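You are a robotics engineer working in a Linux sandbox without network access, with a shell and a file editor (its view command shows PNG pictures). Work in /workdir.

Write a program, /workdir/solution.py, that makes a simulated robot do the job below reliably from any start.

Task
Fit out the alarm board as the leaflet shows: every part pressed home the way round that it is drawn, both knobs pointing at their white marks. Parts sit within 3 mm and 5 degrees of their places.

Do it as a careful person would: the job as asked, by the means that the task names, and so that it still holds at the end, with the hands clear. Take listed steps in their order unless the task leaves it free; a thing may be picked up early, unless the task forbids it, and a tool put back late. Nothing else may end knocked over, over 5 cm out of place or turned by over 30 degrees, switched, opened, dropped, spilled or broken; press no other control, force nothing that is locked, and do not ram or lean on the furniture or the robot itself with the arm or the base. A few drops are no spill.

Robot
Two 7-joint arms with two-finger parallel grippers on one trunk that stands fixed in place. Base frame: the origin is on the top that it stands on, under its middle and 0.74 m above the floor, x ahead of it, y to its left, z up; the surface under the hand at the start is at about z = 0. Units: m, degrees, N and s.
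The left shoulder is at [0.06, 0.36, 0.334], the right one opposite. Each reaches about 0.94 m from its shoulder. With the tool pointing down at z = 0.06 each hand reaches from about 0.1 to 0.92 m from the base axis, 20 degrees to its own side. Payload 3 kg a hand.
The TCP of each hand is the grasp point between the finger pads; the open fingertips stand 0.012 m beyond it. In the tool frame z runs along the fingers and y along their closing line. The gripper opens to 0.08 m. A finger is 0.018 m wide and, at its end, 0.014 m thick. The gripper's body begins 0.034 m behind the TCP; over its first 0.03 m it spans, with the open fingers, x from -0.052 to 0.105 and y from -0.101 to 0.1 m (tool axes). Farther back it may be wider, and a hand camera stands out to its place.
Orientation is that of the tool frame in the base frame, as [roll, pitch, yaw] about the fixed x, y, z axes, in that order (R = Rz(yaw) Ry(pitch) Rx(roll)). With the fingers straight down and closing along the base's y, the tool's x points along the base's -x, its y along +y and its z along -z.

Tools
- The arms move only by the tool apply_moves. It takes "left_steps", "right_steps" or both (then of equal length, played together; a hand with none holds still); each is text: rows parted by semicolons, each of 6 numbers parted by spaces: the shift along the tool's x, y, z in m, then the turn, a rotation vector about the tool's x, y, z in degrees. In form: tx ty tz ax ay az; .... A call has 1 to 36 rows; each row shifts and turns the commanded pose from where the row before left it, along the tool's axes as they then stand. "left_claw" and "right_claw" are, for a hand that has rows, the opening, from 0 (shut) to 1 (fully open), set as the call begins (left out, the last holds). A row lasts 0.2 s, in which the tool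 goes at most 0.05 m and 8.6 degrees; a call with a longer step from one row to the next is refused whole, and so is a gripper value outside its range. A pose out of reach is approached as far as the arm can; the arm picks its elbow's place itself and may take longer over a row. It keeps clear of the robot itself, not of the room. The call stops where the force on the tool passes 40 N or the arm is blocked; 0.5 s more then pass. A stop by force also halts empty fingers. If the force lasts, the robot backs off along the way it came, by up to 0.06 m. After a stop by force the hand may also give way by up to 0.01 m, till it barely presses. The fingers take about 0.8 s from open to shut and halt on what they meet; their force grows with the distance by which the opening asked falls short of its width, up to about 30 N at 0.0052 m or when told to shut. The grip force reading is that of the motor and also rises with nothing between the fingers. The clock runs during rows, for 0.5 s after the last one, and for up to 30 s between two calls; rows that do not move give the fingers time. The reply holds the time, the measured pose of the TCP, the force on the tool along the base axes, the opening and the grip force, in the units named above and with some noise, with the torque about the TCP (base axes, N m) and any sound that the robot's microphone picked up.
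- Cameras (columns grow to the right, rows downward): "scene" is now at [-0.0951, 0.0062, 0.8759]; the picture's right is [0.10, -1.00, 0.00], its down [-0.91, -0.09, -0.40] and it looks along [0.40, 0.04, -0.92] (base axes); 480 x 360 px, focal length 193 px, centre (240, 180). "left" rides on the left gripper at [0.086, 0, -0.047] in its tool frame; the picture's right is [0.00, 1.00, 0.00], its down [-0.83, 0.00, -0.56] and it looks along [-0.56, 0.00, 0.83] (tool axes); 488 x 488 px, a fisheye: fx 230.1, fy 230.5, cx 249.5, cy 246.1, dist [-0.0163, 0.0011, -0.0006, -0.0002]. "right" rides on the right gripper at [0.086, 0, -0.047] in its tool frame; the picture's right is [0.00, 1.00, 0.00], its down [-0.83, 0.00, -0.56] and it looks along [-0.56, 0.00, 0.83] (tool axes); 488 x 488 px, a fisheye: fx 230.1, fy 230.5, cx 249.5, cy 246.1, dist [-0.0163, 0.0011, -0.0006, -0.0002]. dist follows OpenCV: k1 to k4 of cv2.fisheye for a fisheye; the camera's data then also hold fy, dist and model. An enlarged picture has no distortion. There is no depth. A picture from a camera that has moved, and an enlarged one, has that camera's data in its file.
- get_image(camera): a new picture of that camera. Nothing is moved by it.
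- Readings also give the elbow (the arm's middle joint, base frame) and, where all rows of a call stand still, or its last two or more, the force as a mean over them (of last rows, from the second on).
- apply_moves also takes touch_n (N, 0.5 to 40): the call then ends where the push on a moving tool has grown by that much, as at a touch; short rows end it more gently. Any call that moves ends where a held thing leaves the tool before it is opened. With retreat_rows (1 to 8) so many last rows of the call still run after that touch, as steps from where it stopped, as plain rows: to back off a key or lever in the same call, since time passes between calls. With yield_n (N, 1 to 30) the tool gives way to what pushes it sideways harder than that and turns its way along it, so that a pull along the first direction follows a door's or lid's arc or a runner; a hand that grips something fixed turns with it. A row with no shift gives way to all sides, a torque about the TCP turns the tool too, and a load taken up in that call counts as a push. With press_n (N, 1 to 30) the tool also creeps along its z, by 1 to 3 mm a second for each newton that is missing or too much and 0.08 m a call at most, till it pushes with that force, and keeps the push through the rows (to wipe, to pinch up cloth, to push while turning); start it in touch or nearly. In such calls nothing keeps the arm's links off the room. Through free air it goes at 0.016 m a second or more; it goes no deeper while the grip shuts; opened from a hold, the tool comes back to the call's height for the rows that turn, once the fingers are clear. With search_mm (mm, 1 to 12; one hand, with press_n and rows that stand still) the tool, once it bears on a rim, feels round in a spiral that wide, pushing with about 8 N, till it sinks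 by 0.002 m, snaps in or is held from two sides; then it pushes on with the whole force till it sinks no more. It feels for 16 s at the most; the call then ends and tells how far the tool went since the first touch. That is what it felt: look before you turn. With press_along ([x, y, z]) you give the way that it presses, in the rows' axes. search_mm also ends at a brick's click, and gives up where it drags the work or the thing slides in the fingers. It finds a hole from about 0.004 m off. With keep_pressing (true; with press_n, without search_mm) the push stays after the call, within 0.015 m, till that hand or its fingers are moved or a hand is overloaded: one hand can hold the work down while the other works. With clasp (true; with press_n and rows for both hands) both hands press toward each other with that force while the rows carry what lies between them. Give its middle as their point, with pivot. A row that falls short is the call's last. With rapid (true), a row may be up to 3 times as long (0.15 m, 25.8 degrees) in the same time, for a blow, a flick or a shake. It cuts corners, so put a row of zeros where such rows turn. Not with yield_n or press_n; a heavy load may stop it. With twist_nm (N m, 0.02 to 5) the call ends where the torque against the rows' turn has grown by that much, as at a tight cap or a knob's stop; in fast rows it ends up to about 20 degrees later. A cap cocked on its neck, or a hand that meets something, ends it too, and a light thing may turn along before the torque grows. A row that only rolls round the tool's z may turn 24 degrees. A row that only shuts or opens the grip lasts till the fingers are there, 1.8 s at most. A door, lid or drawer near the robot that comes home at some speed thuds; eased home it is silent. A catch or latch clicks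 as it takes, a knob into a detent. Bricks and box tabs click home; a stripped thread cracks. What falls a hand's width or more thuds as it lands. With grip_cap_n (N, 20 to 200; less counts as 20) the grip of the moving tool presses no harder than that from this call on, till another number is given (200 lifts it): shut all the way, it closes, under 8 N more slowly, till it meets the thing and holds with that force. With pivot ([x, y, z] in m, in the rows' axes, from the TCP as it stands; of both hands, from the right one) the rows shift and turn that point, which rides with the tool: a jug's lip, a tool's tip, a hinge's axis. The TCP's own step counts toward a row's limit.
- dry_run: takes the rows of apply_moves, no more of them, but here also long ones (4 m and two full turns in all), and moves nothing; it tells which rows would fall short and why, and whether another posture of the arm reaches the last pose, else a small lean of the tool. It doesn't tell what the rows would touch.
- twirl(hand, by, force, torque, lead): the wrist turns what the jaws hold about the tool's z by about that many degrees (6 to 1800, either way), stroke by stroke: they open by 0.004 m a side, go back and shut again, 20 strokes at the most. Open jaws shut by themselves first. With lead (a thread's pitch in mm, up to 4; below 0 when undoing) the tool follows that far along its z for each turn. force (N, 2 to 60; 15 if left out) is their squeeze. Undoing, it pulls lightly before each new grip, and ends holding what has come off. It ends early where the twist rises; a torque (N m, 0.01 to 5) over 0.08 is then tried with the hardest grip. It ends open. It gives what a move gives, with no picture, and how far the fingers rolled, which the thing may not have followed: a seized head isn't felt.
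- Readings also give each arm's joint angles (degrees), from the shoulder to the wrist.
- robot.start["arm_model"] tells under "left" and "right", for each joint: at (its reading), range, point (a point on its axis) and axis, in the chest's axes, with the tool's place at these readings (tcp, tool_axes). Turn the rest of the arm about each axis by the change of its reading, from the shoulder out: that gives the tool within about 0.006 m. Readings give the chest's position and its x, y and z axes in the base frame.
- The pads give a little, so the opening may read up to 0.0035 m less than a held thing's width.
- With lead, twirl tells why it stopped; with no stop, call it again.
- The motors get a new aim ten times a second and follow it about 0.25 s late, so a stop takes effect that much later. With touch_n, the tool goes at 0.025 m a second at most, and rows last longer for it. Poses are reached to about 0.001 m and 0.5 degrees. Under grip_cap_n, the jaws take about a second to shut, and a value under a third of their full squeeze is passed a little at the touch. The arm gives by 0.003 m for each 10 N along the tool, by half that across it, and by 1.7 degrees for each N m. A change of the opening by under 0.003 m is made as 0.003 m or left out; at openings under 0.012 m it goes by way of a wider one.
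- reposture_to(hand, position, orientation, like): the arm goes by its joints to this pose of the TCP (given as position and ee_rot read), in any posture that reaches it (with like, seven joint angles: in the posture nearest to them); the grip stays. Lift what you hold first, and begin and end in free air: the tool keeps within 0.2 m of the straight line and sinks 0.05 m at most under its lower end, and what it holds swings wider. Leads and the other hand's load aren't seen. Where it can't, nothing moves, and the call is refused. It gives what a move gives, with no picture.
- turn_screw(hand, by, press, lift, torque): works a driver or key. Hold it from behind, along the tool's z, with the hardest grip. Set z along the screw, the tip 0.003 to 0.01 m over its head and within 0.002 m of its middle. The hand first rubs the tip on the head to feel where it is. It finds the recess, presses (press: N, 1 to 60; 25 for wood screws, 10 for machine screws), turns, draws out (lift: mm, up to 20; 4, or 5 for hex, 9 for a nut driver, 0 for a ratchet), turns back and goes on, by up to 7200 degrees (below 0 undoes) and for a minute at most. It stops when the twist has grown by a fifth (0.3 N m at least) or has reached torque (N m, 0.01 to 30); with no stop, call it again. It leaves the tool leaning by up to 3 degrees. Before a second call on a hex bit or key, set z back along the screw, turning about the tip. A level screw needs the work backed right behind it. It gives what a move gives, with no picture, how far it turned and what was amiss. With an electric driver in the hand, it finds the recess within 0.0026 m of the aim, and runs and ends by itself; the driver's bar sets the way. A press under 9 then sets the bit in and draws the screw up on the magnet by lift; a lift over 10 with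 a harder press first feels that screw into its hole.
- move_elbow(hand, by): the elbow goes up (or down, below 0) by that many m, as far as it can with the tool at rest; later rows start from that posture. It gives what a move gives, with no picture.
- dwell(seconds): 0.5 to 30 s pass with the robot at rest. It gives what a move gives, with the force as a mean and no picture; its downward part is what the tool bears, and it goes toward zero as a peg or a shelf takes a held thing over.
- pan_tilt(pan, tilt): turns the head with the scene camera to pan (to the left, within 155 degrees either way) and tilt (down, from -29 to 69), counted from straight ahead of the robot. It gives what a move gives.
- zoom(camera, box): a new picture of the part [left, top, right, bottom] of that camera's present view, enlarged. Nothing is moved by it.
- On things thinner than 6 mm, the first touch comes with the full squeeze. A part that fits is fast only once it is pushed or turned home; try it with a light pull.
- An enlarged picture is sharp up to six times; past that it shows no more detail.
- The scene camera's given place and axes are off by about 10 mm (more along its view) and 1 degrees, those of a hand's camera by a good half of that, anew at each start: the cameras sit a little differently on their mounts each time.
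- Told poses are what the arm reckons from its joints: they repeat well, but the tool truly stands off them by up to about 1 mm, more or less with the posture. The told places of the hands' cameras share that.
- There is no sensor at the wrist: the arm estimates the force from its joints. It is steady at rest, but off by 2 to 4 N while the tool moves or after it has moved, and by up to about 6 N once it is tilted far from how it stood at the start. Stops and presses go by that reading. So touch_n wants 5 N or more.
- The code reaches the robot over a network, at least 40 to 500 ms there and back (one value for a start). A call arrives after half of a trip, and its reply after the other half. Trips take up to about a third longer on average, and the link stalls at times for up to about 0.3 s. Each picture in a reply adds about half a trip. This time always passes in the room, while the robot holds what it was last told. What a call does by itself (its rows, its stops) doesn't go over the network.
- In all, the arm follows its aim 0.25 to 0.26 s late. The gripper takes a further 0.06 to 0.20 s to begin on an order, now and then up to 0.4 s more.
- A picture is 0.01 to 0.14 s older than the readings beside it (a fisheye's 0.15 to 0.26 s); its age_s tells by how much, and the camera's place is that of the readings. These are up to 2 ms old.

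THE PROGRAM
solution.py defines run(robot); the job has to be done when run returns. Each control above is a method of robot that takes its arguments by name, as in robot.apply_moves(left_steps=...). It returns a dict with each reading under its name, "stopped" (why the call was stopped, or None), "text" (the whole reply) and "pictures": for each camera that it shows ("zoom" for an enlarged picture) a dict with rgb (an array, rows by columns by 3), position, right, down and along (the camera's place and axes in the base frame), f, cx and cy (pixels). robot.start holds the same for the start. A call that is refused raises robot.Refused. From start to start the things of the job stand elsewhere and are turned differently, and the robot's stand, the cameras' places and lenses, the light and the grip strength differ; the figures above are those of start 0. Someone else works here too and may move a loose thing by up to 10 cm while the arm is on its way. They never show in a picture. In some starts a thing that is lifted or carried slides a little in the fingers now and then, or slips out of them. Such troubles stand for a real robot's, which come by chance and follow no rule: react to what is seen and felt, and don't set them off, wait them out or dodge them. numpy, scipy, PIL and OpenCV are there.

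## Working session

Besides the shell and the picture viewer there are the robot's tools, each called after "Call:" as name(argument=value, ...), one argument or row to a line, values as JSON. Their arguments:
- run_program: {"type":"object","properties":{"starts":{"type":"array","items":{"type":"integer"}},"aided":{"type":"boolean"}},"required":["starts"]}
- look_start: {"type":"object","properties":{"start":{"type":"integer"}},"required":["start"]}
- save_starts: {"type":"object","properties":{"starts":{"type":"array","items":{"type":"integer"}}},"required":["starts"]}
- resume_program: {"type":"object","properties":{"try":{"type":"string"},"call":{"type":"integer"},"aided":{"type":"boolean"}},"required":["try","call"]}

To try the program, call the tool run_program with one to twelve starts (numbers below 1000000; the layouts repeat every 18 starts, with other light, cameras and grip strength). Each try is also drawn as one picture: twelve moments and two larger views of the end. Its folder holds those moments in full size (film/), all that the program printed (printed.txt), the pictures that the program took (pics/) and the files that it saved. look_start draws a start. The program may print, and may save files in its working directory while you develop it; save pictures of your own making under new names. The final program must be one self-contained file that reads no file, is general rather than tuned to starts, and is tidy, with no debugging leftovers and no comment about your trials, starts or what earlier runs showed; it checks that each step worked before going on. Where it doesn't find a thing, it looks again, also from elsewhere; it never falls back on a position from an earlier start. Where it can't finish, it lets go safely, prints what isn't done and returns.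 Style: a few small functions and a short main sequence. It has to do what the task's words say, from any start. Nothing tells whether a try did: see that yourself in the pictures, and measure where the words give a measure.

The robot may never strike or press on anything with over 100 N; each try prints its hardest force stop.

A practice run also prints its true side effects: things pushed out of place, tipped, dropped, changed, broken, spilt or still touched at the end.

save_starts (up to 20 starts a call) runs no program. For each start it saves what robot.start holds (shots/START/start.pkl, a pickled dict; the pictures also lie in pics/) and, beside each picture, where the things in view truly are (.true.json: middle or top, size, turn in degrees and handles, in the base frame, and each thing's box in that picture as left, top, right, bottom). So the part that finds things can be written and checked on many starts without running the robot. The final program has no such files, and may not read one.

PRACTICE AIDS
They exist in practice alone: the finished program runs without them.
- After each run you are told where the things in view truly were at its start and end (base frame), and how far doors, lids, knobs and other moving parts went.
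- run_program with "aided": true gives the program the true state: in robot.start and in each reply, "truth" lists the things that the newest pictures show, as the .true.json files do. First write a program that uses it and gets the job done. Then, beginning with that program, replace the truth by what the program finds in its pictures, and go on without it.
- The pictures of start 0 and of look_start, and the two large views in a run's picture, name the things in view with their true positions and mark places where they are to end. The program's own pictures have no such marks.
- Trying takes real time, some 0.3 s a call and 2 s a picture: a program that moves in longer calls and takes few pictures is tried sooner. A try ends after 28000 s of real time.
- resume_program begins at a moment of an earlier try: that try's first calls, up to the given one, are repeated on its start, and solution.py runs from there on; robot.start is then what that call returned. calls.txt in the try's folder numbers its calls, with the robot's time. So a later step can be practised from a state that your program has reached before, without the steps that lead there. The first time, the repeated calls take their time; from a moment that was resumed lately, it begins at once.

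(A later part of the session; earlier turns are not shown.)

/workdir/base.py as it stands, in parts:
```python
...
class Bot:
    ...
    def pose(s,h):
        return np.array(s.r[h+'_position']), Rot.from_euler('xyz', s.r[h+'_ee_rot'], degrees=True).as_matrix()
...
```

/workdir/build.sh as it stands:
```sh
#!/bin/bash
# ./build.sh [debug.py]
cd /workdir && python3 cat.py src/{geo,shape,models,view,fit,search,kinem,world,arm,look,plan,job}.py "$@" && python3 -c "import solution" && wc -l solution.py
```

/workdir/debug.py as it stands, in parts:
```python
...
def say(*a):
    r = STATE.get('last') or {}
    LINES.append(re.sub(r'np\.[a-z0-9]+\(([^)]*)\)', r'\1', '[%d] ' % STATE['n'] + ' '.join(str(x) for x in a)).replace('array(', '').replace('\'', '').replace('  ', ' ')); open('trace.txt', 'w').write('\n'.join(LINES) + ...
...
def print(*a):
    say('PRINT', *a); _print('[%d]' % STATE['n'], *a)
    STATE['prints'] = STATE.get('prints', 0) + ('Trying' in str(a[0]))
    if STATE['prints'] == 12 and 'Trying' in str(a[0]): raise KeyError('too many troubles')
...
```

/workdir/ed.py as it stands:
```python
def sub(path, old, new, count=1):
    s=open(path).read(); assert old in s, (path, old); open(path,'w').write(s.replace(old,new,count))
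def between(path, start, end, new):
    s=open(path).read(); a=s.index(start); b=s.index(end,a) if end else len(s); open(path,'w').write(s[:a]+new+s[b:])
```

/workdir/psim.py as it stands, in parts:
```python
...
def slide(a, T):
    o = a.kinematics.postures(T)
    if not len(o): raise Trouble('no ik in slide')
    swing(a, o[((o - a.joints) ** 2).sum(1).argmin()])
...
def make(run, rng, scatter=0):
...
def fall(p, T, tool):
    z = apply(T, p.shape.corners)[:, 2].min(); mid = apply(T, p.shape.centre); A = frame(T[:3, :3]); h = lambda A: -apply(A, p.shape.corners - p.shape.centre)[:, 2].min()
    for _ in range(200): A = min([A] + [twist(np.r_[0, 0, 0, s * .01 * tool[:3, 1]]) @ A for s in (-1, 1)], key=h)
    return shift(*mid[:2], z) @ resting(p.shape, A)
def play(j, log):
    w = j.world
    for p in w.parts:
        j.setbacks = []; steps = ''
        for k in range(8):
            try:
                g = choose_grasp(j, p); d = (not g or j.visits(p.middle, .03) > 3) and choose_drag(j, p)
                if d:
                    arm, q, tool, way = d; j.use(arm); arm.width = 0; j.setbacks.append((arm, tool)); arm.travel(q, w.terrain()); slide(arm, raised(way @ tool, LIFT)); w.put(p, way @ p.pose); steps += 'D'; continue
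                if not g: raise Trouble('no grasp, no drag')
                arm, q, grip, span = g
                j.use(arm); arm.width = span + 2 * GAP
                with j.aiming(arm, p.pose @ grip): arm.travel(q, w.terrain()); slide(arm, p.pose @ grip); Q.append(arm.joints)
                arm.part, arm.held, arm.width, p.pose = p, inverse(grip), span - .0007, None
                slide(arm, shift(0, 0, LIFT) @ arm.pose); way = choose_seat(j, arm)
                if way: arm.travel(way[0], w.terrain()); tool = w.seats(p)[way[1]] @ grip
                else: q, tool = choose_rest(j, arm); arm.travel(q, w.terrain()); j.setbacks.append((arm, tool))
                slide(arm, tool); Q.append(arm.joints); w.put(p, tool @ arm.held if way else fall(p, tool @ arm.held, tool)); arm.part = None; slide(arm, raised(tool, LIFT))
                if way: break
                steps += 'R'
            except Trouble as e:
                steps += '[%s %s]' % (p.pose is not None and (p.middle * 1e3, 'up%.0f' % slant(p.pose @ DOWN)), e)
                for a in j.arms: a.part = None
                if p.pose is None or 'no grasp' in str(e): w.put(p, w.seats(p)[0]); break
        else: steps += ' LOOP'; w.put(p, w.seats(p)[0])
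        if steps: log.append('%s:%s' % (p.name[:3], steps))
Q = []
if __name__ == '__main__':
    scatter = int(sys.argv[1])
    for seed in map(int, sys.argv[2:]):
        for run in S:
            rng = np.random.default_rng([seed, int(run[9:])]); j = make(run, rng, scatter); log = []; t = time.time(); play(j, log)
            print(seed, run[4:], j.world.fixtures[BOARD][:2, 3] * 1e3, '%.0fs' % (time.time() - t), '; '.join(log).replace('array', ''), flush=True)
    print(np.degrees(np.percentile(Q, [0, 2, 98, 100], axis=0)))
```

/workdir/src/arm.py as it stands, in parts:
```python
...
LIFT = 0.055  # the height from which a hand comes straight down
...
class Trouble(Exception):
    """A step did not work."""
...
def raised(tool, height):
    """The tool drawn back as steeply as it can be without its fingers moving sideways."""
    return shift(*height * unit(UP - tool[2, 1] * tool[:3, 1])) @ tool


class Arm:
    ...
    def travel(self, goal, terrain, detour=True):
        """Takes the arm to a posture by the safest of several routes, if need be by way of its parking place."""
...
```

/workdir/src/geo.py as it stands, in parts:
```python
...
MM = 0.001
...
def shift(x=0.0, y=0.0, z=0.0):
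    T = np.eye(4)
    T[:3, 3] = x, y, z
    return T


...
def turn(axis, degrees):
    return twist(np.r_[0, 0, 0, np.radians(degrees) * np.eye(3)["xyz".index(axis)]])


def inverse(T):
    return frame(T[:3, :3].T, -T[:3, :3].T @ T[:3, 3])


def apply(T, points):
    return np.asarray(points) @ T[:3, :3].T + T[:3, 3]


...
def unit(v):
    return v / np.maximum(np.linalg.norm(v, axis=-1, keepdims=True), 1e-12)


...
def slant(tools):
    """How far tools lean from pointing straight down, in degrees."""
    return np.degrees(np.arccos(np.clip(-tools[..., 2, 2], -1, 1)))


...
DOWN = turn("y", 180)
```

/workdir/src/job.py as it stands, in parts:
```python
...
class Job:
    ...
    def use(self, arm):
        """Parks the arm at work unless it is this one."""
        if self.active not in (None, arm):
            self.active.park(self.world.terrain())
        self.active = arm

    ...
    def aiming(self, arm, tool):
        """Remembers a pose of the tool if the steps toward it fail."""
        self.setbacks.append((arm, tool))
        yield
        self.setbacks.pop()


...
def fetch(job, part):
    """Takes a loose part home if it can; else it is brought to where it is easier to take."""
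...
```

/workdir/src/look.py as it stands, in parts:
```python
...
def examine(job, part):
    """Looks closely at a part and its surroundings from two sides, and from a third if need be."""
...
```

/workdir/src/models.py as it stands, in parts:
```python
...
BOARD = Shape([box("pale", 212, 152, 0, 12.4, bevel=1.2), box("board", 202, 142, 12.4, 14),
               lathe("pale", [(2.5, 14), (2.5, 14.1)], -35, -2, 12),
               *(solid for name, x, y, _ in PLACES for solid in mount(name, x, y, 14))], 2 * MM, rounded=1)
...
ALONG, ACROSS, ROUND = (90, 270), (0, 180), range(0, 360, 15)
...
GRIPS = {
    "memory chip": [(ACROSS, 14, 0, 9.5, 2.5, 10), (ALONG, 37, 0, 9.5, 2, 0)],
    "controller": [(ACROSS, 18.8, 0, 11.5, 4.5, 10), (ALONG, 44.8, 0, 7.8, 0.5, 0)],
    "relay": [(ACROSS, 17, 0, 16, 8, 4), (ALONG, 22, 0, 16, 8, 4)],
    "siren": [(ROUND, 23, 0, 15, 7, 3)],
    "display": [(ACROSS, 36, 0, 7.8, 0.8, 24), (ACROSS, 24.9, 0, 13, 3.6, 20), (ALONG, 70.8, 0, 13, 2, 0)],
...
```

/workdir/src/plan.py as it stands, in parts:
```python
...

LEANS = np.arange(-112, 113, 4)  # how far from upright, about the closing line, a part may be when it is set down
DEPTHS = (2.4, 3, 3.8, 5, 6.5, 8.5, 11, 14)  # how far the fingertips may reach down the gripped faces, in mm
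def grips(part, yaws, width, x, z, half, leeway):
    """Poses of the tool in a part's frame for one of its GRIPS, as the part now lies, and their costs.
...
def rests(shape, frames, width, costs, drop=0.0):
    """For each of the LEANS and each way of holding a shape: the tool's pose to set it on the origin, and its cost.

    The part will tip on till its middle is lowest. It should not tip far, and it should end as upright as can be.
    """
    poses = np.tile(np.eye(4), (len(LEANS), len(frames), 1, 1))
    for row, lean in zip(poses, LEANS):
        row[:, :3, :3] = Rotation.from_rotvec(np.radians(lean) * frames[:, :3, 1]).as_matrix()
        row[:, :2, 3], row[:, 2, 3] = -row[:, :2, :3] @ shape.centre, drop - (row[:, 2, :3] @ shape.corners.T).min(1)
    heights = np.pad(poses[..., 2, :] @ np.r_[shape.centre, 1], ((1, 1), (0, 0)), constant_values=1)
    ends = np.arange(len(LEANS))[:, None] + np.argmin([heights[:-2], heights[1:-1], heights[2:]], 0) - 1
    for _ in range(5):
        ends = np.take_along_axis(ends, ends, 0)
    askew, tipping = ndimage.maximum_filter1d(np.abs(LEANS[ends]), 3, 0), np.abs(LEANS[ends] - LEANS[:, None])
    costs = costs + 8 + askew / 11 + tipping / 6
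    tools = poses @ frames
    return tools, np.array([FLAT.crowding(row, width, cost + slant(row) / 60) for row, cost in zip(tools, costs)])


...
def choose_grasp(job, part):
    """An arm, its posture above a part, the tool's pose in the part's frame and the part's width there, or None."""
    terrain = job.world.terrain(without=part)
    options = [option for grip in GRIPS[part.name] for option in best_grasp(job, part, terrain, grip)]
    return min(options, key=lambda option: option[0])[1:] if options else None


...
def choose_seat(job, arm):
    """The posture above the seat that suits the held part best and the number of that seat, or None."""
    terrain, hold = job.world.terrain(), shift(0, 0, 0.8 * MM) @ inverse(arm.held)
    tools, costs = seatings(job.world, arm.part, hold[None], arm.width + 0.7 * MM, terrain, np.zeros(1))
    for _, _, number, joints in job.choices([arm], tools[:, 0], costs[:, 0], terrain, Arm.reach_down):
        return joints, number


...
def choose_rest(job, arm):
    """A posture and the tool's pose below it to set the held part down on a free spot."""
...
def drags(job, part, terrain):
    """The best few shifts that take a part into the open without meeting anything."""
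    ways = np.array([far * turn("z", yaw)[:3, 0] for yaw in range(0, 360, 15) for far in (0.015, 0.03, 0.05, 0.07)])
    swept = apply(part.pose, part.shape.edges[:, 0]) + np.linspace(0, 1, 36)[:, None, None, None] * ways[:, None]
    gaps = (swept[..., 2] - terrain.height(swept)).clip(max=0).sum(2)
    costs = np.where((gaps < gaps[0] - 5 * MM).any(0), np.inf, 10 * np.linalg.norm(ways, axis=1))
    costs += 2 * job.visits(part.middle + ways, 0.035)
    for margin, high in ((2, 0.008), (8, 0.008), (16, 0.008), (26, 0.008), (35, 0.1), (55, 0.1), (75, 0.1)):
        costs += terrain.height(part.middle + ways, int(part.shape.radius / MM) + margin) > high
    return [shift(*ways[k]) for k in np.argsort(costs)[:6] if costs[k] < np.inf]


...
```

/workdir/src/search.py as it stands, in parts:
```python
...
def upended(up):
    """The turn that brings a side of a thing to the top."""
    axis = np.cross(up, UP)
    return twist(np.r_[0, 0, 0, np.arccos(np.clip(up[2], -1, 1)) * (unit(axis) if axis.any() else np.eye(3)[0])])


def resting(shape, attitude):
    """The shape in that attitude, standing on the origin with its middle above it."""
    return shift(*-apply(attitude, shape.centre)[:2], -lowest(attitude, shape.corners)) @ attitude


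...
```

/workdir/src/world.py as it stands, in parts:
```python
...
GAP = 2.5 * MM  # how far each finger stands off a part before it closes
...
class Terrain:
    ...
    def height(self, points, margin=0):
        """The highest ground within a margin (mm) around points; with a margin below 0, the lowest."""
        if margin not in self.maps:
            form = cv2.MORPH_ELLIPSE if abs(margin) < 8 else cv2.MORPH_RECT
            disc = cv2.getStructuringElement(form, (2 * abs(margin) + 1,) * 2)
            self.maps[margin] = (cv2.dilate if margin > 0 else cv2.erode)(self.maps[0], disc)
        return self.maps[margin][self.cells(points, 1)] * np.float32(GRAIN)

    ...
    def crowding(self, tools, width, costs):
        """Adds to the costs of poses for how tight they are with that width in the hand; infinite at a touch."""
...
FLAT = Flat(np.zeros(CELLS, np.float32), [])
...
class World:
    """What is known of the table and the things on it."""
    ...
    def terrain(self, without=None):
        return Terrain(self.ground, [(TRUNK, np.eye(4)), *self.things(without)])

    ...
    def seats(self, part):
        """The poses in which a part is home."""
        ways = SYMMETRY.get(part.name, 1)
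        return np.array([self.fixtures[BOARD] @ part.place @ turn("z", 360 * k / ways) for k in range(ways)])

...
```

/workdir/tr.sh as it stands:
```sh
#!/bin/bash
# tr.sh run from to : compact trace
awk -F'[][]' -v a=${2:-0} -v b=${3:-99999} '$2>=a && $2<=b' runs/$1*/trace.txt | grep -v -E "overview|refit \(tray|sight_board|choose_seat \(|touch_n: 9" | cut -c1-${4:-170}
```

```bash
cd /workdir && cat > t40.py <<'E'
"""every stable attitude of every part, on the open table"""
from psim import *
import psim
def stable(shape):
    h=ConvexHull(shape.corners); out=[]
    for n in np.unique(h.equations.round(4),axis=0):
        pts=shape.corners[np.abs(shape.corners@n[:3]+n[3])<.15*MM]; A=upended(-unit(n[:3])); q=apply(A,pts)[:,:2]; c=apply(A,shape.centre)[:2]
        d=cv2.pointPolygonTest(cv2.convexHull(np.float32(q/MM)),tuple(map(float,c/MM)),True)
        if d>.6 and all(A[2,:3]@B[2,:3]<.8 for B in out): out.append(A)
    return out
rng=np.random.default_rng(int(sys.argv[1])); runs=list(S)
for i in range(11):
    if i==9 or (len(sys.argv)>2 and str(i) not in sys.argv[2:]): continue
    for A in stable(World().parts[i].shape):
        if A[2,2]>.99: continue
        j=make(runs[rng.integers(len(runs))],rng); w=j.world
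        for p in w.parts[:i]: w.put(p,w.seats(p)[0])
        p=w.parts[i]; ter=w.terrain(without=p)
        for _ in range(500):
            P=shift(rng.uniform(.22,.5),rng.uniform(-.3,.3))@resting(p.shape,turn('z',rng.uniform(0,360))@A); h=ter.height(apply(P,p.shape.edges[:,0]),3)
            if np.ptp(h)<MM and h[0]<.006: p.pose=shift(0,0,h[0])@P; break
        keep=w.parts; log=[]; t=time.time(); ups=[]
        class One(list):
            pass
        put=w.put
        def put2(q,T): ups.append(int(slant(T@DOWN))); put(q,T)
        w.put=put2
        things=w.things
        w.parts=[p]; fixed=[(q.shape,q.pose) for q in keep if q is not p]
        w.things=lambda without=None: things(without)+fixed
        play(j,log); print(p.name,A[2,:3].round(2).tolist(),log,ups,'%.0fs'%(time.time()-t),flush=True)
E
(timeout 570 python3 - 1 0 1 2 3 4 < t40.py > tmp/b1.txt 2>&1) & (timeout 570 python3 - 1 5 6 7 8 10 < t40.py > tmp/b2.txt 2>&1); wait; cat tmp/b1.txt tmp/b2.txt | cut -c1-200
```

```text
memory chip [0.0, 0.97, 0.22] ['mem:DDDDR'] [77, 77, 77, 77, 0, 0] 8s
memory chip [0.0, 0.0, -1.0] ['mem:RRRDDDDD LOOP'] [179, 179, 179, 179, 179, 179, 179, 179, 0] 16s
memory chip [0.0, -0.97, 0.22] ['mem:R'] [0, 0] 5s
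controller [1.0, 0.0, 0.0] ['con:R'] [0, 0] 6s
controller [0.0, 1.0, 0.0] ['con:RR'] [65, 0, 0] 8s
controller [0.0, 0.0, -1.0] ['con:RRR'] [179, 100, 0, 0] 13s
controller [0.0, -0.91, 0.42] ['con:DR'] [64, 0, 0] 7s
controller [-0.98, 0.0, -0.18] ['con:RR'] [100, 0, 0] 11s
relay [1.0, 0.0, 0.0] ['rel:R'] [0, 0] 7s
relay [0.0, 1.0, 0.0] ['rel:R'] [0, 0] 8s
relay [0.0, 0.0, -1.0] ['rel:RR'] [89, 0, 0] 10s
relay [0.0, -1.0, 0.0] ['rel:R'] [0, 0] 9s
relay [-1.0, 0.0, 0.0] ['rel:R'] [0, 0] 8s
siren [0.99, 0.13, 0.0] ['sir:R'] [0, 0] 27s
siren [0.79, -0.61, -0.0] ['sir:R'] [0, 0] 33s
siren [0.75, 0.0, 0.66] [] [0] 3s
siren [0.61, 0.79, -0.0] ['sir:R'] [64, 0] 4s
siren [0.13, -0.99, 0.0] ['sir:R'] [0, 0] 22s
siren [0.0, 0.75, 0.66] [] [0] 4s
siren [0.0, 0.0, -1.0] ['sir:RR'] [89, 0, 0] 43s
siren [0.0, -0.75, 0.66] [] [0] 2s
siren [-0.13, 0.99, 0.0] ['sir:R'] [0, 0] 25s
siren [-0.61, -0.79, -0.0] ['sir:RR'] [63, 0, 0] 30s
siren [-0.71, 0.55, 0.43] [] [0] 2s
siren [-0.99, 0.13, 0.0] ['sir:R'] [0, 0] 22s
display [0.0, 0.0, -1.0] ['dis:DDDDDDDD LOOP'] [180, 180, 180, 180, 180, 180, 180, 180, 0] 12s
smoke sensor [0.97, 0.0, -0.22] ['smo:RR'] [102, 53, 0] 7s
smoke sensor [0.81, 0.0, 0.59] [] [0] 3s
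smoke sensor [0.0, 0.99, -0.17] ['smo:DRR'] [99, 51, 0, 0] 13s
smoke sensor [0.0, 0.78, 0.63] ['smo:DDDDDDR'] [51, 51, 51, 51, 51, 51, 0, 0] 13s
smoke sensor [0.0, 0.0, -1.0] ['smo:RR'] [102, 53, 0] 10s
smoke sensor [0.0, -0.78, 0.63] [] [0] 1s
smoke sensor [0.0, -0.99, -0.17] ['smo:RR'] [99, 51, 0] 6s
smoke sensor [-0.43, -0.6, -0.67] ['smo:DDDDDDDD LOOP'] [132, 132, 132, 132, 132, 132, 132, 132, 0] 20s
smoke sensor [-0.62, 0.26, -0.74] ['smo:RR'] [140, 53, 0] 7s
smoke sensor [-0.81, 0.0, 0.59] [] [0] 2s
motion sensor [0.98, 0.0, -0.2] ['mot:R'] [43, 0] 4s
motion sensor [0.69, 0.0, 0.72] [] [0] 2s
motion sensor [-0.0, 0.98, -0.2] ['mot:DR'] [101, 38, 0] 5s
motion sensor [0.0, 0.62, 0.78] ['mot:D'] [38, 0] 2s
motion sensor [0.0, -0.62, 0.78] [] [0] 1s
motion sensor [-0.0, -0.98, -0.2] ['mot:R'] [38, 0] 3s
motion sensor [-0.69, 0.0, 0.72] [] [0] 3s
motion sensor [-0.71, 0.01, -0.71] ['mot:R'] [43, 0] 5s
terminal block [1.0, 0.0, 0.0] ['ter:R'] [0, 0] 7s
terminal block [0.02, 0.0, -1.0] ['ter:RR'] [89, 0, 0] 11s
terminal block [0.0, 1.0, 0.0] ['ter:R'] [0, 0] 7s
terminal block [0.0, -1.0, 0.0] ['ter:RR'] [89, 0, 0] 18s
terminal block [-1.0, 0.0, 0.01] ['ter:R'] [0, 0] 8s
knob [0.99, 0.13, 0.0] ['kno:R'] [0, 0] 19s
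knob [0.79, -0.61, -0.0] ['kno:R'] [0, 0] 12s
knob [0.61, 0.79, -0.0] ['kno:R'] [0, 0] 11s
knob [0.02, -0.01, -1.0] ['kno:RR'] [90, 0, 0] 20s
knob [0.0, -1.0, 0.0] ['kno:R'] [0, 0] 11s
knob [-0.13, 0.99, 0.0] ['kno:RR'] [90, 0, 0] 18s
knob [-0.61, -0.79, -0.0] ['kno:R'] [0, 0] 16s
knob [-0.79, 0.61, -0.0] ['kno:R'] [0, 0] 16s
knob [-0.99, -0.13, 0.0] ['kno:R'] [0, 0] 13s
red key [1.0, 0.0, 0.0] ['red:R'] [0, 0] 4s
red key [0.0, 1.0, 0.0] ['red:RR'] [90, 0, 0] 12s
red key [0.0, 0.0, -1.0] ['red:RR'] [90, 0, 0] 10s
red key [0.0, -1.0, 0.0] ['red:R'] [0, 0] 7s
red key [-1.0, 0.0, 0.0] ['red:DDDDR'] [89, 89, 89, 89, 0, 0] 11s
```

```bash
cd /workdir && python3 - <<'E'
from ed import *
between('psim.py','def play(j, log):','Q = []','''def play(j, log):
    w = j.world
    for p in w.parts:
        j.setbacks = []; steps = ''
        for k in range(12):
            try:
                g, visits = choose_grasp(j, p), j.visits(p.middle, .03); d = pin = None
                for c in ([choose_pinch, choose_drag] if not g or visits > 2 else [])[::-1 if visits % 2 else 1]:
                    r = c(j, p)
                    if r:
                        if c is choose_drag: d = r
                        else: pin = g = r
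                        break
                if d:
                    arm, q, tool, way = d; j.use(arm); arm.width = 0; j.setbacks.append((arm, tool)); arm.travel(q, w.terrain()); slide(arm, raised(way @ tool, LIFT)); w.put(p, way @ p.pose); steps += 'D'; continue
                if not g: raise Trouble('no grasp, no drag')
                arm, q, grip, span = g
                j.use(arm); arm.width = span + 2 * GAP
                with j.aiming(arm, p.pose @ grip): arm.travel(q, w.terrain()); slide(arm, p.pose @ grip); Q.append(arm.joints)
                arm.part, arm.held, arm.width, p.pose = p, inverse(grip), span - .0007, None
                slide(arm, shift(0, 0, LIFT) @ arm.pose); way = not pin and choose_seat(j, arm)
                if way: arm.travel(way[0], w.terrain()); tool = w.seats(p)[way[1]] @ grip
                else: q, tool = choose_rest(j, arm); arm.travel(q, w.terrain()); j.setbacks.append((arm, tool))
                slide(arm, tool); Q.append(arm.joints); w.put(p, tool @ arm.held if way else fall(p, tool @ arm.held, tool)); arm.part = None; slide(arm, raised(tool, LIFT))
                if way: break
                steps += 'P' if pin else 'R'
            except Trouble as e:
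                steps += '[%s %s]' % (p.pose is not None and (p.middle * 1e3, 'up%.0f' % slant(p.pose @ DOWN)), e)
                for a in j.arms: a.part = None
                if p.pose is None or 'no grasp' in str(e): w.put(p, w.seats(p)[0]); break
        else: steps += ' LOOP'; w.put(p, w.seats(p)[0])
        if steps: log.append('%s:%s' % (p.name[:3], steps))
''')
E
cat > t41.py <<'E'
from psim import *
np.set_printoptions(precision=1)
rng=np.random.default_rng(0); j=make(list(S)[0],rng); w=j.world
for i,up in ((0,(0,0,-1)),(4,(0,0,-1)),(1,(0,0,-1)),(0,(0,.97,.22)),(5,(-.43,-.6,-.67))):
    p=w.parts[i]; p.pose=shift(.4,0,0)@resting(p.shape,upended(unit(np.array(up,float))))
    print('==',p.name,up)
    for grip in GRIPS[p.name]:
        fr,c=grips(p,*grip); n0=(c<np.inf).sum(); c=FLAT.crowding(p.pose@fr,grip[1]*MM,c); ok=c<np.inf
        if not ok.any(): print(grip[1],n0,'none'); continue
        fr,c=fr[ok],c[ok]; T,rc=rests(p.shape,fr,grip[1]*MM,c); l,k=np.unravel_index(rc.argmin(),rc.shape)
        feas=np.abs(LEANS[(rc<np.inf).any(1)])
        print(grip[1],n0,len(fr),'in-part min %.0f'%slant(fr).min(),'least lean',feas.min() if len(feas) else None,'best lean',LEANS[l],'cost %.1f'%rc[l,k],'pick %.0f put %.0f'%(slant(p.pose@fr[k]),slant(T[l,k])))
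E
python3 - < t41.py
```

```text
== memory chip (0, 0, -1)
14 1890 150 in-part min 168 least lean 108 best lean -112 cost 25.8 pick 8 put 60
37 330 22 in-part min 172 least lean None best lean -112 cost inf pick 0 put 68
== display (0, 0, -1)
36 1460 956 in-part min 128 least lean 72 best lean -112 cost 20.2 pick 8 put 60
24.9 0 none
70.8 0 none
== controller (0, 0, -1)
18.8 1890 750 in-part min 140 least lean 92 best lean -100 cost 20.4 pick 20 put 60
44.8 330 162 in-part min 132 least lean 92 best lean -104 cost 22.9 pick 24 put 52
== memory chip (0, 0.97, 0.22)
14 0 none
37 336 171 in-part min 32 least lean 0 best lean 0 cost 12.8 pick 29 put 48
== smoke sensor (-0.43, -0.6, -0.67)
22 1380 none
33 312 none
20 0 none
```

```bash
cd /workdir && python3 - <<'E'
from ed import *
sub('src/plan.py', "LEANS = np.arange(-112, 113, 4)  # how far from upright, about the closing line, a part may be when it is set down",
 "LEANS = np.r_[-180, -116:117:4, 180]  # how far from upright, about the closing line, a part may be when it is set down")
sub('src/plan.py', "costs = costs + 8 + askew / 11 + tipping / 6", "costs = costs + 8 + askew / 11 + 15 * (askew > 120) + tipping / 6")
sub('src/models.py', '''(ALONG, 37, 0, 9.5, 2, 0)],''', '''(ALONG, 37, 0, 9.5, 2, 0), (ALONG, 33, 0, 4, 3, 0)],''')
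E
python3 - < t41.py; (timeout 500 python3 - 1 0 1 2 4 0 < t40.py > tmp/b1.txt 2>&1; timeout 300 python3 - 2 0 1 4 < t40.py >> tmp/b1.txt 2>&1) & (timeout 570 python3 - 1 5 6 7 10 < t40.py > tmp/b2.txt 2>&1); wait; cat tmp/b1.txt tmp/b2.txt | cut -c1-200
```

```text
== memory chip (0, 0, -1)
14 1890 150 in-part min 168 least lean 108 best lean -180 cost 42.9 pick 0 put 0
37 330 22 in-part min 172 least lean 180 best lean -180 cost 44.4 pick 0 put 0
33 52 52 in-part min 160 least lean 108 best lean -108 cost 27.7 pick 20 put 52
== display (0, 0, -1)
36 1460 956 in-part min 128 least lean 72 best lean -84 cost 28.6 pick 36 put 60
24.9 0 none
70.8 0 none
== controller (0, 0, -1)
18.8 1890 750 in-part min 140 least lean 92 best lean -100 cost 20.4 pick 20 put 60
44.8 330 162 in-part min 132 least lean 92 best lean -104 cost 22.9 pick 24 put 52
== memory chip (0, 0.97, 0.22)
14 0 none
37 336 171 in-part min 32 least lean 0 best lean 0 cost 12.8 pick 29 put 48
33 0 none
== smoke sensor (-0.43, -0.6, -0.67)
22 1380 none
33 312 none
20 0 none
memory chip [0.0, 0.97, 0.22] ['mem:PR'] [77, 0, 0] 8s
memory chip [0.0, 0.0, -1.0] ['mem:RDR'] [77, 77, 0, 0] 8s
memory chip [0.0, -0.97, 0.22] ['mem:R'] [0, 0] 3s
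controller [1.0, 0.0, 0.0] ['con:R'] [0, 0] 5s
controller [0.0, 1.0, 0.0] ['con:RR'] [65, 0, 0] 7s
controller [0.0, 0.0, -1.0] ['con:RRR'] [90, 65, 0, 0] 7s
controller [0.0, -0.91, 0.42] ['con:PRRR'] [45, 0, 0, 0, 0] 16s
controller [-0.98, 0.0, -0.18] ['con:RR'] [100, 0, 0] 9s
relay [1.0, 0.0, 0.0] ['rel:R'] [0, 0] 6s
relay [0.0, 1.0, 0.0] ['rel:R'] [0, 0] 8s
relay [0.0, 0.0, -1.0] ['rel:RR'] [89, 0, 0] 10s
relay [0.0, -1.0, 0.0] ['rel:R'] [0, 0] 9s
relay [-1.0, 0.0, 0.0] ['rel:R'] [0, 0] 8s
display [0.0, 0.0, -1.0] ['dis:R'] [0, 0] 4s
memory chip [0.0, 0.97, 0.22] ['mem:R'] [0, 0] 4s
memory chip [0.0, 0.0, -1.0] ['mem:RR'] [77, 0, 0] 5s
memory chip [0.0, -0.97, 0.22] ['mem:PR'] [77, 0, 0] 9s
controller [1.0, 0.0, 0.0] ['con:R'] [0, 0] 6s
controller [0.0, 1.0, 0.0] ['con:RR'] [65, 0, 0] 6s
controller [0.0, 0.0, -1.0] ['con:RRR'] [90, 65, 0, 0] 7s
controller [0.0, -0.91, 0.42] ['con:R'] [0, 0] 5s
controller [-0.98, 0.0, -0.18] ['con:R'] [0, 0] 6s
display [0.0, 0.0, -1.0] ['dis:R'] [0, 0] 4s
smoke sensor [0.97, 0.0, -0.22] ['smo:RR'] [102, 53, 0] 7s
smoke sensor [0.81, 0.0, 0.59] [] [0] 3s
smoke sensor [0.0, 0.99, -0.17] ['smo:PR'] [99, 51, 0] 12s
smoke sensor [0.0, 0.78, 0.63] ['smo:P'] [51, 0] 9s
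smoke sensor [0.0, 0.0, -1.0] ['smo:RR'] [102, 53, 0] 8s
smoke sensor [0.0, -0.78, 0.63] [] [0] 1s
smoke sensor [0.0, -0.99, -0.17] ['smo:RR'] [99, 51, 0] 4s
smoke sensor [-0.43, -0.6, -0.67] ['smo:PRRR'] [117, 99, 51, 51, 0] 13s
smoke sensor [-0.62, 0.26, -0.74] ['smo:RR'] [140, 53, 0] 7s
smoke sensor [-0.81, 0.0, 0.59] [] [0] 2s
motion sensor [0.98, 0.0, -0.2] ['mot:R'] [43, 0] 4s
motion sensor [0.69, 0.0, 0.72] [] [0] 2s
motion sensor [-0.0, 0.98, -0.2] ['mot:P'] [38, 0] 13s
motion sensor [0.0, 0.62, 0.78] ['mot:P'] [38, 0] 12s
motion sensor [0.0, -0.62, 0.78] [] [0] 1s
motion sensor [-0.0, -0.98, -0.2] ['mot:R'] [38, 0] 3s
motion sensor [-0.69, 0.0, 0.72] [] [0] 3s
motion sensor [-0.71, 0.01, -0.71] ['mot:R'] [43, 0] 6s
terminal block [1.0, 0.0, 0.0] ['ter:R'] [0, 0] 7s
terminal block [0.02, 0.0, -1.0] ['ter:RR'] [89, 0, 0] 11s
terminal block [0.0, 1.0, 0.0] ['ter:R'] [0, 0] 7s
terminal block [0.0, -1.0, 0.0] ['ter:RR'] [89, 0, 0] 16s
terminal block [-1.0, 0.0, 0.01] ['ter:R'] [0, 0] 8s
red key [1.0, 0.0, 0.0] ['red:R'] [0, 0] 8s
red key [0.0, 1.0, 0.0] ['red:R'] [0, 0] 8s
red key [0.0, 0.0, -1.0] ['red:RR'] [90, 0, 0] 10s
red key [0.0, -1.0, 0.0] ['red:R'] [0, 0] 8s
red key [-1.0, 0.0, 0.0] ['red:R'] [0, 0] 7s
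```

```bash
cd /workdir && ./tr.sh 030_start216 856 1030 230 | grep -v "refit\|find_parts\|locate" | cut -c1-230 | head -40; ./tr.sh 030_start219 1391 1600 200 | grep -v "refit\|find_parts\|locate" | head -30
```

```text
[856] check_hold (True, [90, 90, 90, 90], [ 0.2 -0.4 -0.5][-0.1 0.1 -0.2], w 15.2) 0s
[859] DROPPED terminal block [-77.5 33.8  0. ]
[859] PRINT Trying again: let fall on purpose
[874] ===== terminal block
[890] settle (terminal block, np.True_, [94, 54, 68, 38, 94, 67, 60, 53, 44, 52, 68, 35], ([84.9, -4.1, 7.8]), up, [-1.0, -0.0, -0.0], yaw -161.2)) 4s
[890] choose_grasp (left, q, [ 61., 19., 12., 139., 27., 59., 20.]), tip, [-5.1, 0. , 17. ]), in-part 48, world 42, w 22.0) 0s
[895] take_hold TROUBLE the left arm found no way
[895] PRINT Trying again: the left arm found no way
[905] ===== terminal block
[921] settle (terminal block, np.True_, [94, 94, 58, 17, 94, 69, 52, 50, 26, 25, 58, 26], ([85.4, -3.6, 7.7]), up, [-1.0, 0.0, 0.0], yaw -16.2)) 4s
[921] choose_grasp (right, q, [-17., 47., 63., 167., -25.,  2., 98.]), tip, [-5.1, 0. , 17. ]), in-part 48, world 42, w 22.0) 0s
[926] take_hold TROUBLE the right arm found no way
[926] PRINT Trying again: the right arm found no way
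[936] ===== terminal block
[951] settle (terminal block, np.True_, [94, 33, 60, 23, 94, 69, 53, 49, 26, 23, 60, 26], ([85.4, -3.7, 7.8]), up, [-1.0, 0.0, 0.0], yaw 36.7)) 3s
[951] choose_grasp (left, q, [ 60., 19., 14., 139., 26., 59., 21.]), tip, [-5.1, 0. , 17. ]), in-part 48, world 42, w 22.0) 0s
[956] take_hold TROUBLE the left arm found no way
[956] PRINT Trying again: the left arm found no way
[966] ===== terminal block
[982] settle (terminal block, np.True_, [95, 69, 60, 26, 95, 69, 52, 49, 26, 24, 60, 36], ([85.1, -3.6, 7.6]), up, [-1.0, 0.0, -0.0], yaw 87.4)) 3s
[982] choose_grasp (right, q, [-17., 47., 62., 167., -26.,  2., 98.]), tip, [-5.1, 0. , 17. ]), in-part 48, world 42, w 22.0) 0s
[982] choose_drag (right, [ 55., 10., 17., 152., 52., 46., 26.]), [88.8, -5. , 30.6]), slant 40, [ 35.4, -35.4,  0. ])) 0s
[994]  apply_moves {touch_n: 5} z 31.0 F [-0.4, 3.7, 3.0] stopped in row 9 (right hand): the force on the tool changed by as much as was asked; the commanded pose now lies on the rows lin
[995]  apply_moves {press_n: 6} z 30.9 F [-2.7, 5.6, 4.7] 
[996] ===== terminal block
[1005] settle (terminal block, np.True_, [86, 53, 40, 58, 86, 60, 39, 40, 55, 35, 49, 50], ([120.3, -38.3,  8.2]), up, [-1.0, -0.0, -0.0], yaw -174.0)) 4s
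[1005] choose_grasp (left, q, [ 53.,  18.,  20., 138.,  18.,  49., -153.]), tip, [-3.6, 0. , 15.8]), in-part 60, world 30, w 22.0) 0s
[1019] take_hold ([93], width 21.1) 1s
[1022] check_hold (True, [95, 95, 95, 93], [-1.6 -0.2 1. ][0.8 2.7 0. ], w 21.1) 0s
[1022] choose_seat None 0s
[1022] choose_rest ([ 52., 16.,  1., 148., -28., 71., -8.]), [271.7, 206.1, 28.6]), slant 57, up 0) 1s
[1029] check_hold (True, [91, 90, 90, 92], [ 0.2 -0.1 -0.2][-0.1 -0.1 -0. ], w 21.1) 0s
[1391] DROPPED yellow key [-81.  -4.4  0. ]
[1391] PRINT Trying again: let fall on purpose
[1415] ===== yellow key
[1431] settle (yellow key, np.True_, [75, 75, 75, 75, 75, 75, 75, 75, 77, 77, 77, 77], ([334.8, 99.8, 19.8]), up, [0.0, -0.01, -1.0], yaw 9.6)) 3s
[1431] FORCED no grasp
[1431] choose_pinch None 2s
[1431] choose_drag None 0s
[1431] PRINT Trying again: no hand gets at the yellow key
[1454] ===== yellow key
[1468] settle (yellow key, np.True_, [76, 75, 74, 76, 76, 76, 76, 76, 78, 78, 78, 78], ([334.7, 99.8, 19.8]), up, [0.01, -0.0, -1.0], yaw 100.0)) 3s
[1468] choose_grasp None 0s
[1468] choose_pinch None 2s
[1468] choose_drag None 0s
[1468] PRINT Trying again: no hand gets at the yellow key
[1491] ===== yellow key
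[1505] settle (yellow key, np.True_, [76, 76, 75, 78, 76, 76, 76, 76, 79, 79, 79, 79], ([334.7, 99.8, 19.9]), up, [-0.0, -0.01, -1.0], yaw 9.9)) 2s
[1505] choose_grasp None 0s
[1505] choose_pinch None 2s
[1505] choose_drag None 0s
[1505] PRINT Trying again: no hand gets at the yellow key
[1528] ===== yellow key
[1542] settle (yellow key, np.True_, [76, 76, 76, 75, 76, 76, 76, 76, 78, 78, 78, 78], ([334.7, 99.9, 19.6]), up, [0.0, 0.01, -1.0], yaw -170.1)) 3s
[1542] choose_grasp None 0s
[1542] choose_pinch None 2s
[1542] choose_drag (right, [ 44., 36.,  9., 103., 18., 75., 27.]), [335.4, 100.2, 40.6]), slant 40, [-18.1, 67.6,  0. ])) 0s
[1546]  apply_moves {touch_n: 5} z 40.9 F [-1.2, 1.4, 1.6] stopped in row 11 (right hand): the force on the tool changed by as much as was asked; the commanded pose now lies on the rows li
[1547]  apply_moves {press_n: 6} z 15.7 F [-1.5, 0.2, 2.4] 
[1548] ===== yellow key
[1556] settle (yellow key, np.True_, [95, 95, 95, 95, 95, 95, 95, 95, 95, 95, 95, 95], ([299.2, 139.7,  5.7]), up, [-0.03, 0.0, -1.0], yaw -159.0)) 2s
[1556] choose_grasp (right, q, [ 40.,  44.,  36., 103., -46.,  75., -191.]), tip, [0. , 0.6, 5. ]), in-part 148, world 32, w 16.0) 0s
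```

```bash
cd /workdir && python3 - <<'E'
from ed import *
sub('src/plan.py', '''    ways = np.array([far * turn("z", yaw)[:3, 0] for yaw in range(0, 360, 15) for far in (0.015, 0.03, 0.05, 0.07)])
''', '''    headings = [(job.world.fixtures[BOARD] @ turn("z", yaw))[:3, 0] for yaw in range(0, 360, 15)]
    ways = np.array([far * heading for heading in headings for far in (0.015, 0.03, 0.05, 0.07)])
''')
E
cat > exp9.py <<'E'
# ---- experiment: first turn parts upside down
import types
FLIP = {'on': False}; FLIPPED = {}
_rests = rests
def rests(shape, frames, width, costs, drop=0.0):
    if not FLIP['on']: return _rests(shape, frames, width, costs, drop)
    F = turn('x', 180); other = types.SimpleNamespace(centre=apply(F, shape.centre), corners=apply(F, shape.corners))
    return _rests(other, F @ frames, width, costs, drop)
_seatings = seatings
def seatings(*a):
    tools, costs = _seatings(*a); return tools, costs + (np.inf if FLIP['on'] else 0)
_adv2 = advance
def advance(job, part):
    wanted = ('memory', 'control', 'display', 'smoke', 'motion', 'siren')
    while part.name.startswith(wanted) and FLIPPED.get(id(part), 0) < 4 and part.pose is not None and part.plugged is None:
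        FLIPPED[id(part)] = FLIPPED.get(id(part), 0) + 1; examine(job, part)
        if part.pose[2, 2] < -0.45: FLIPPED[id(part)] = 9; say('UPSIDE DOWN', part.name); job.setbacks = []; break
        FLIP['on'] = True
        try: say('FLIPPING', part.name); fetch(job, part)
        finally: FLIP['on'] = False
        job.setbacks = job.setbacks[-1:]
    return _adv2(job, part)
E
./build.sh debug.py exp9.py; awk 'length>120' src/*.py
```

```text
2017 solution.py
```

Call:
run_program(
  starts=[240,241,242,243,244],
  aided=true,
)

```text
start 240: the program ran to its end; ended at 2632 s after 1703 calls; force stops 2, the hardest at 40 N; side effects: none; picture: runs/031_start240/film.png
truly, at the start (base frame, m): alarm board middle [0.383, 0.089, 0.016], turned 94.0 degrees; memory chip middle [0.318, 0.289, 0.011], turned -111.0 degrees; controller module middle [0.305, 0.406, 0.013], turned -118.0 degrees; blue relay middle [0.563, 0.406, 0.009], turned 125.0 degrees; round siren middle [0.33, -0.15, 0.017], turned -68.0 degrees; display module middle [0.425, 0.31, 0.014], turned -90.0 degrees; motion sensor middle [0.397, -0.128, 0.019], turned 93.0 degrees; smoke sensor middle [0.425, -0.205, 0.018], turned -90.0 degrees; green terminal block middle [0.381, -0.209, 0.013], turned 164.0 degrees; pointer knob middle [0.253, 0.351, 0.013], turned 139.0 degrees; alarm leaflet middle [0.6, 0.098, 0.133], turned -89.0 degrees; beige parts tray middle [0.355, 0.34, 0.007], turned -90.0 degrees; orange t-shirt middle [0.375, 0.616, 0.007], its own corners (two of the hem, then the upper outer ends) [[0.237, 0.484, 0.011], [0.512, 0.483, 0.011], [0.422, 0.592, 0.005], [0.328, 0.594, 0.005]], the middle of its top edge [0.375, 0.505, 0.006], 44% lying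 open; grey parts tray middle [0.355, -0.18, 0.007], turned -90.0 degrees
truly, at the end (base frame, m): alarm board middle [0.378, 0.089, 0.016], turned 95.0 degrees; memory chip middle [0.381, 0.077, 0.022], turned 95.0 degrees; controller module middle [0.386, 0.021, 0.023], turned 96.0 degrees; blue relay middle [0.376, 0.121, 0.027], turned -86.0 degrees; round siren middle [0.373, 0.162, 0.027], turned -84.0 degrees; display module middle [0.339, 0.033, 0.023], turned 95.0 degrees; motion sensor middle [0.33, 0.108, 0.029], turned 95.0 degrees; smoke sensor middle [0.325, 0.158, 0.027], turned 95.0 degrees; green terminal block middle [0.416, 0.178, 0.027], turned 95.0 degrees; pointer knob middle [0.431, 0.015, 0.029], turned 96.0 degrees; pointer knob middle [0.427, 0.053, 0.029], turned 96.0 degrees; red key top middle [0.424, 0.087, 0.025], turned -85.0 degrees; yellow key top middle [0.421, 0.117, 0.025], turned -175.0 degrees; green key top middle [0.419, 0.146, 0.025], turned 95.0 degrees
[155] Trying again: it is not where it was
[1703] All parts are home.
calls 1703 clock 2631.8 real 2440 cpu 464 ['366156']

start 241: the program ran to its end; ended at 3697 s after 1930 calls; force stops 0; side effects: none; picture: runs/031_start241/film.png
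truly, at the start (base frame, m): alarm board middle [0.261, 0.004, 0.016], turned 180.0 degrees; memory chip middle [0.401, 0.196, 0.011], turned 165.0 degrees; controller module middle [0.466, 0.388, 0.013], turned 4.0 degrees; display module middle [0.388, 0.296, 0.013], turned -114.0 degrees; motion sensor middle [0.436, -0.096, 0.014], turned 56.0 degrees; smoke sensor middle [0.43, -0.227, 0.017], turned 180.0 degrees; alarm leaflet middle [0.61, -0.004, 0.133], turned -88.0 degrees; beige parts tray middle [0.355, 0.29, 0.007], turned -90.0 degrees; orange t-shirt middle [0.375, 0.566, 0.007], its own corners (two of the hem, then the upper outer ends) [[0.237, 0.434, 0.011], [0.512, 0.433, 0.011], [0.422, 0.542, 0.005], [0.328, 0.544, 0.005]], the middle of its top edge [0.375, 0.455, 0.006], 44% lying open; grey parts tray middle [0.355, -0.23, 0.007], turned -90.0 degrees
truly, at the end (base frame, m): alarm board middle [0.259, 0.004, 0.016], turned 179.0 degrees; memory chip middle [0.271, 0.006, 0.021], turned 179.0 degrees; controller module middle [0.327, 0.005, 0.023], turned 179.0 degrees; blue relay middle [0.227, 0.007, 0.027], turned -1.0 degrees; round siren middle [0.185, 0.007, 0.027], turned 179.0 degrees; display module middle [0.311, -0.041, 0.023], turned 179.0 degrees; motion sensor middle [0.235, -0.042, 0.029], turned -180.0 degrees; smoke sensor middle [0.185, -0.041, 0.027], turned 179.0 degrees; green terminal block middle [0.174, 0.051, 0.027], turned 179.0 degrees; pointer knob middle [0.338, 0.049, 0.029], turned 179.0 degrees; pointer knob middle [0.3, 0.049, 0.029], turned 178.0 degrees; red key top middle [0.266, 0.05, 0.025], turned -91.0 degrees; yellow key top middle [0.236, 0.05, 0.025], turned -91.0 degrees; green key top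 middle [0.206, 0.051, 0.025], turned -90.0 degrees
[134] Trying again: the left hand did not get through
[786] Trying again: the left arm found no way
[1930] All parts are home.
calls 1930 clock 3696.4 real 3680 cpu 609 ['415772']

start 242: the program ran to its end; ended at 2946 s after 1736 calls; force stops 2, the hardest at 40 N; side effects: none; picture: runs/031_start242/film.png
truly, at the start (base frame, m): alarm board middle [0.357, -0.155, 0.016], turned -100.0 degrees; memory chip middle [0.469, 0.157, 0.011], turned -103.0 degrees; controller module middle [0.383, 0.0, 0.013], turned 178.0 degrees; blue relay middle [0.31, 0.157, 0.014], turned -101.0 degrees; round siren middle [0.348, -0.398, 0.017], turned 96.0 degrees; display module middle [0.421, 0.068, 0.014], turned -91.0 degrees; motion sensor middle [0.389, -0.36, 0.019], turned 103.0 degrees; smoke sensor middle [0.425, -0.455, 0.018], turned -90.0 degrees; green terminal block middle [0.355, -0.455, 0.018], turned -90.0 degrees; pointer knob middle [0.281, 0.046, 0.013], turned -91.0 degrees; red key top middle [0.263, -0.511, 0.011], turned -166.0 degrees; yellow key top middle [0.239, -0.464, 0.011], turned 115.0 degrees; green key top middle [0.223, -0.553, 0.006], turned -167.0 degrees; alarm leaflet middle [0.633, -0.22, 0.133], turned -90.0 degrees; grey parts tray middle [0.355, -0.43, 0.007], turned -90.0 degrees; yellow duster middle [0.328, -0.693, 0.016], its own corners [[0.415, -0.651, 0.001], [0.434, -0.731, 0.013], [0.223, -0.704, 0.001], [0.283, -0.621, 0.002]], 30% lying open
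truly, at the end (base frame, m): alarm board middle [0.348, -0.151, 0.016], turned -101.0 degrees; memory chip middle [0.349, -0.139, 0.021], turned -102.0 degrees; controller module middle [0.36, -0.084, 0.023], turned -101.0 degrees; blue relay middle [0.34, -0.183, 0.027], turned -102.0 degrees; round siren middle [0.332, -0.223, 0.027], turned -8.0 degrees; display module middle [0.402, -0.109, 0.023], turned -101.0 degrees; motion sensor middle [0.389, -0.184, 0.029], turned -101.0 degrees; smoke sensor middle [0.379, -0.233, 0.027], turned -101.0 degrees; green terminal block middle [0.286, -0.226, 0.027], turned -101.0 degrees; pointer knob middle [0.311, -0.103, 0.029], turned -100.0 degrees; pointer knob middle [0.319, -0.066, 0.029], turned -102.0 degrees; red key top middle [0.305, -0.136, 0.025], turned -11.0 degrees; yellow key top middle [0.299, -0.165, 0.025], turned 78.0 degrees; green key top middle [0.293, -0.195, 0.025], turned -12.0 degrees
[1736] All parts are home.
calls 1736 clock 2946.1 real 2818 cpu 497 ['439452']

start 243: the program ran to its end; ended at 3065 s after 1933 calls; force stops 1, the hardest at 40 N; side effects: none; picture: runs/031_start243/film.png
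truly, at the start (base frame, m): alarm board middle [0.265, 0.034, 0.016], turned -32.0 degrees; memory chip middle [0.409, 0.327, 0.011], turned -26.0 degrees; controller module middle [0.31, 0.238, 0.013], turned 34.0 degrees; blue relay middle [0.415, 0.414, 0.012], turned 158.0 degrees; round siren middle [0.366, -0.136, 0.017], turned 173.0 degrees; display module middle [0.437, 0.225, 0.014], turned -144.0 degrees; motion sensor middle [0.425, -0.175, 0.02], turned -90.0 degrees; smoke sensor middle [0.401, -0.227, 0.017], turned -156.0 degrees; pointer knob middle [0.264, 0.386, 0.013], turned -63.0 degrees; pointer knob middle [0.234, 0.278, 0.013], turned -46.0 degrees; alarm leaflet middle [0.62, 0.083, 0.133], turned -87.0 degrees; orange t-shirt middle [0.374, 0.567, 0.007], its own corners (two of the hem, then the upper outer ends) [[0.237, 0.434, 0.011], [0.512, 0.434, 0.011], [0.422, 0.542, 0.005], [0.327, 0.544, 0.005]], the middle of its top edge [0.375, 0.455, 0.006], 44% lying open; beige parts tray middle [0.355, 0.29, 0.007], turned -90.0 degrees; grey parts tray middle [0.355, -0.23, 0.007], turned -90.0 degrees
truly, at the end (base frame, m): alarm board middle [0.263, 0.034, 0.016], turned -32.0 degrees; memory chip middle [0.252, 0.039, 0.022], turned -32.0 degrees; controller module middle [0.204, 0.068, 0.023], turned -32.0 degrees; blue relay middle [0.29, 0.015, 0.027], turned -32.0 degrees; round siren middle [0.325, -0.006, 0.027], turned -33.0 degrees; display module middle [0.242, 0.099, 0.023], turned -32.0 degrees; motion sensor middle [0.308, 0.061, 0.029], turned -32.0 degrees; smoke sensor middle [0.35, 0.035, 0.027], turned -32.0 degrees; green terminal block middle [0.312, -0.05, 0.027], turned -32.0 degrees; pointer knob middle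 [0.205, 0.016, 0.029], turned -29.0 degrees; pointer knob middle [0.172, 0.036, 0.029], turned -32.0 degrees; red key top middle [0.234, -0.002, 0.025], turned 149.0 degrees; yellow key top middle [0.259, -0.018, 0.025], turned -122.0 degrees; green key top middle [0.285, -0.033, 0.025], turned -122.0 degrees
[608] Trying again: the left arm was stopped on its way
[774] Trying again: it is not where it was
[937] Trying again: the left hand did not get through
[1018] Trying again: the right hand did not get through
[1541] Trying again: the terminal block is not where it was
[1933] All parts are home.
calls 1933 clock 3065.4 real 3184 cpu 599 ['682240']

start 244: the program ran to its end; ended at 2950 s after 1688 calls; force stops 1, the hardest at 40 N; side effects: none; picture: runs/031_start244/film.png
truly, at the start (base frame, m): alarm board middle [0.278, -0.013, 0.016], turned -118.0 degrees; memory chip middle [0.299, 0.327, 0.011], turned 47.0 degrees; controller module middle [0.326, 0.189, 0.014], turned -90.0 degrees; blue relay middle [0.361, 0.298, 0.014], turned 119.0 degrees; round siren middle [0.336, -0.193, 0.017], turned 44.0 degrees; display module middle [0.396, 0.211, 0.014], turned -90.0 degrees; motion sensor middle [0.416, -0.256, 0.019], turned -97.0 degrees; smoke sensor middle [0.425, -0.305, 0.018], turned -90.0 degrees; green terminal block middle [0.329, -0.287, 0.013], turned 91.0 degrees; pointer knob middle [0.25, 0.26, 0.013], turned 127.0 degrees; pointer knob middle [0.256, 0.186, 0.013], turned -90.0 degrees; red key top middle [0.25, -0.316, 0.011], turned 15.0 degrees; green key top middle [0.277, -0.267, 0.011], turned 91.0 degrees; alarm leaflet middle [0.622, 0.048, 0.133], turned -87.0 degrees; grey parts tray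 middle [0.355, -0.28, 0.007], turned -90.0 degrees; beige parts tray middle [0.326, 0.241, 0.007], turned -90.0 degrees
truly, at the end (base frame, m): alarm board middle [0.274, -0.013, 0.016], turned -119.0 degrees; memory chip middle [0.278, -0.002, 0.022], turned -119.0 degrees; controller module middle [0.305, 0.048, 0.023], turned -119.0 degrees; blue relay middle [0.256, -0.041, 0.027], turned -119.0 degrees; round siren middle [0.236, -0.077, 0.027], turned -117.0 degrees; display module middle [0.337, 0.011, 0.023], turned -119.0 degrees; motion sensor middle [0.302, -0.056, 0.029], turned -119.0 degrees; smoke sensor middle [0.278, -0.1, 0.027], turned -119.0 degrees; green terminal block middle [0.192, -0.066, 0.027], turned -118.0 degrees; pointer knob middle [0.253, 0.044, 0.029], turned -121.0 degrees; pointer knob middle [0.271, 0.077, 0.029], turned -120.0 degrees; red key top middle [0.236, 0.015, 0.025], turned 61.0 degrees; yellow key top middle [0.222, -0.012, 0.025], turned 151.0 degrees; green key top middle [0.207, -0.038, 0.025], turned 61.0 degrees
[203] Trying again: it is not where it was
[1688] All parts are home.
calls 1688 clock 2949.5 real 2865 cpu 519 ['343120']
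```

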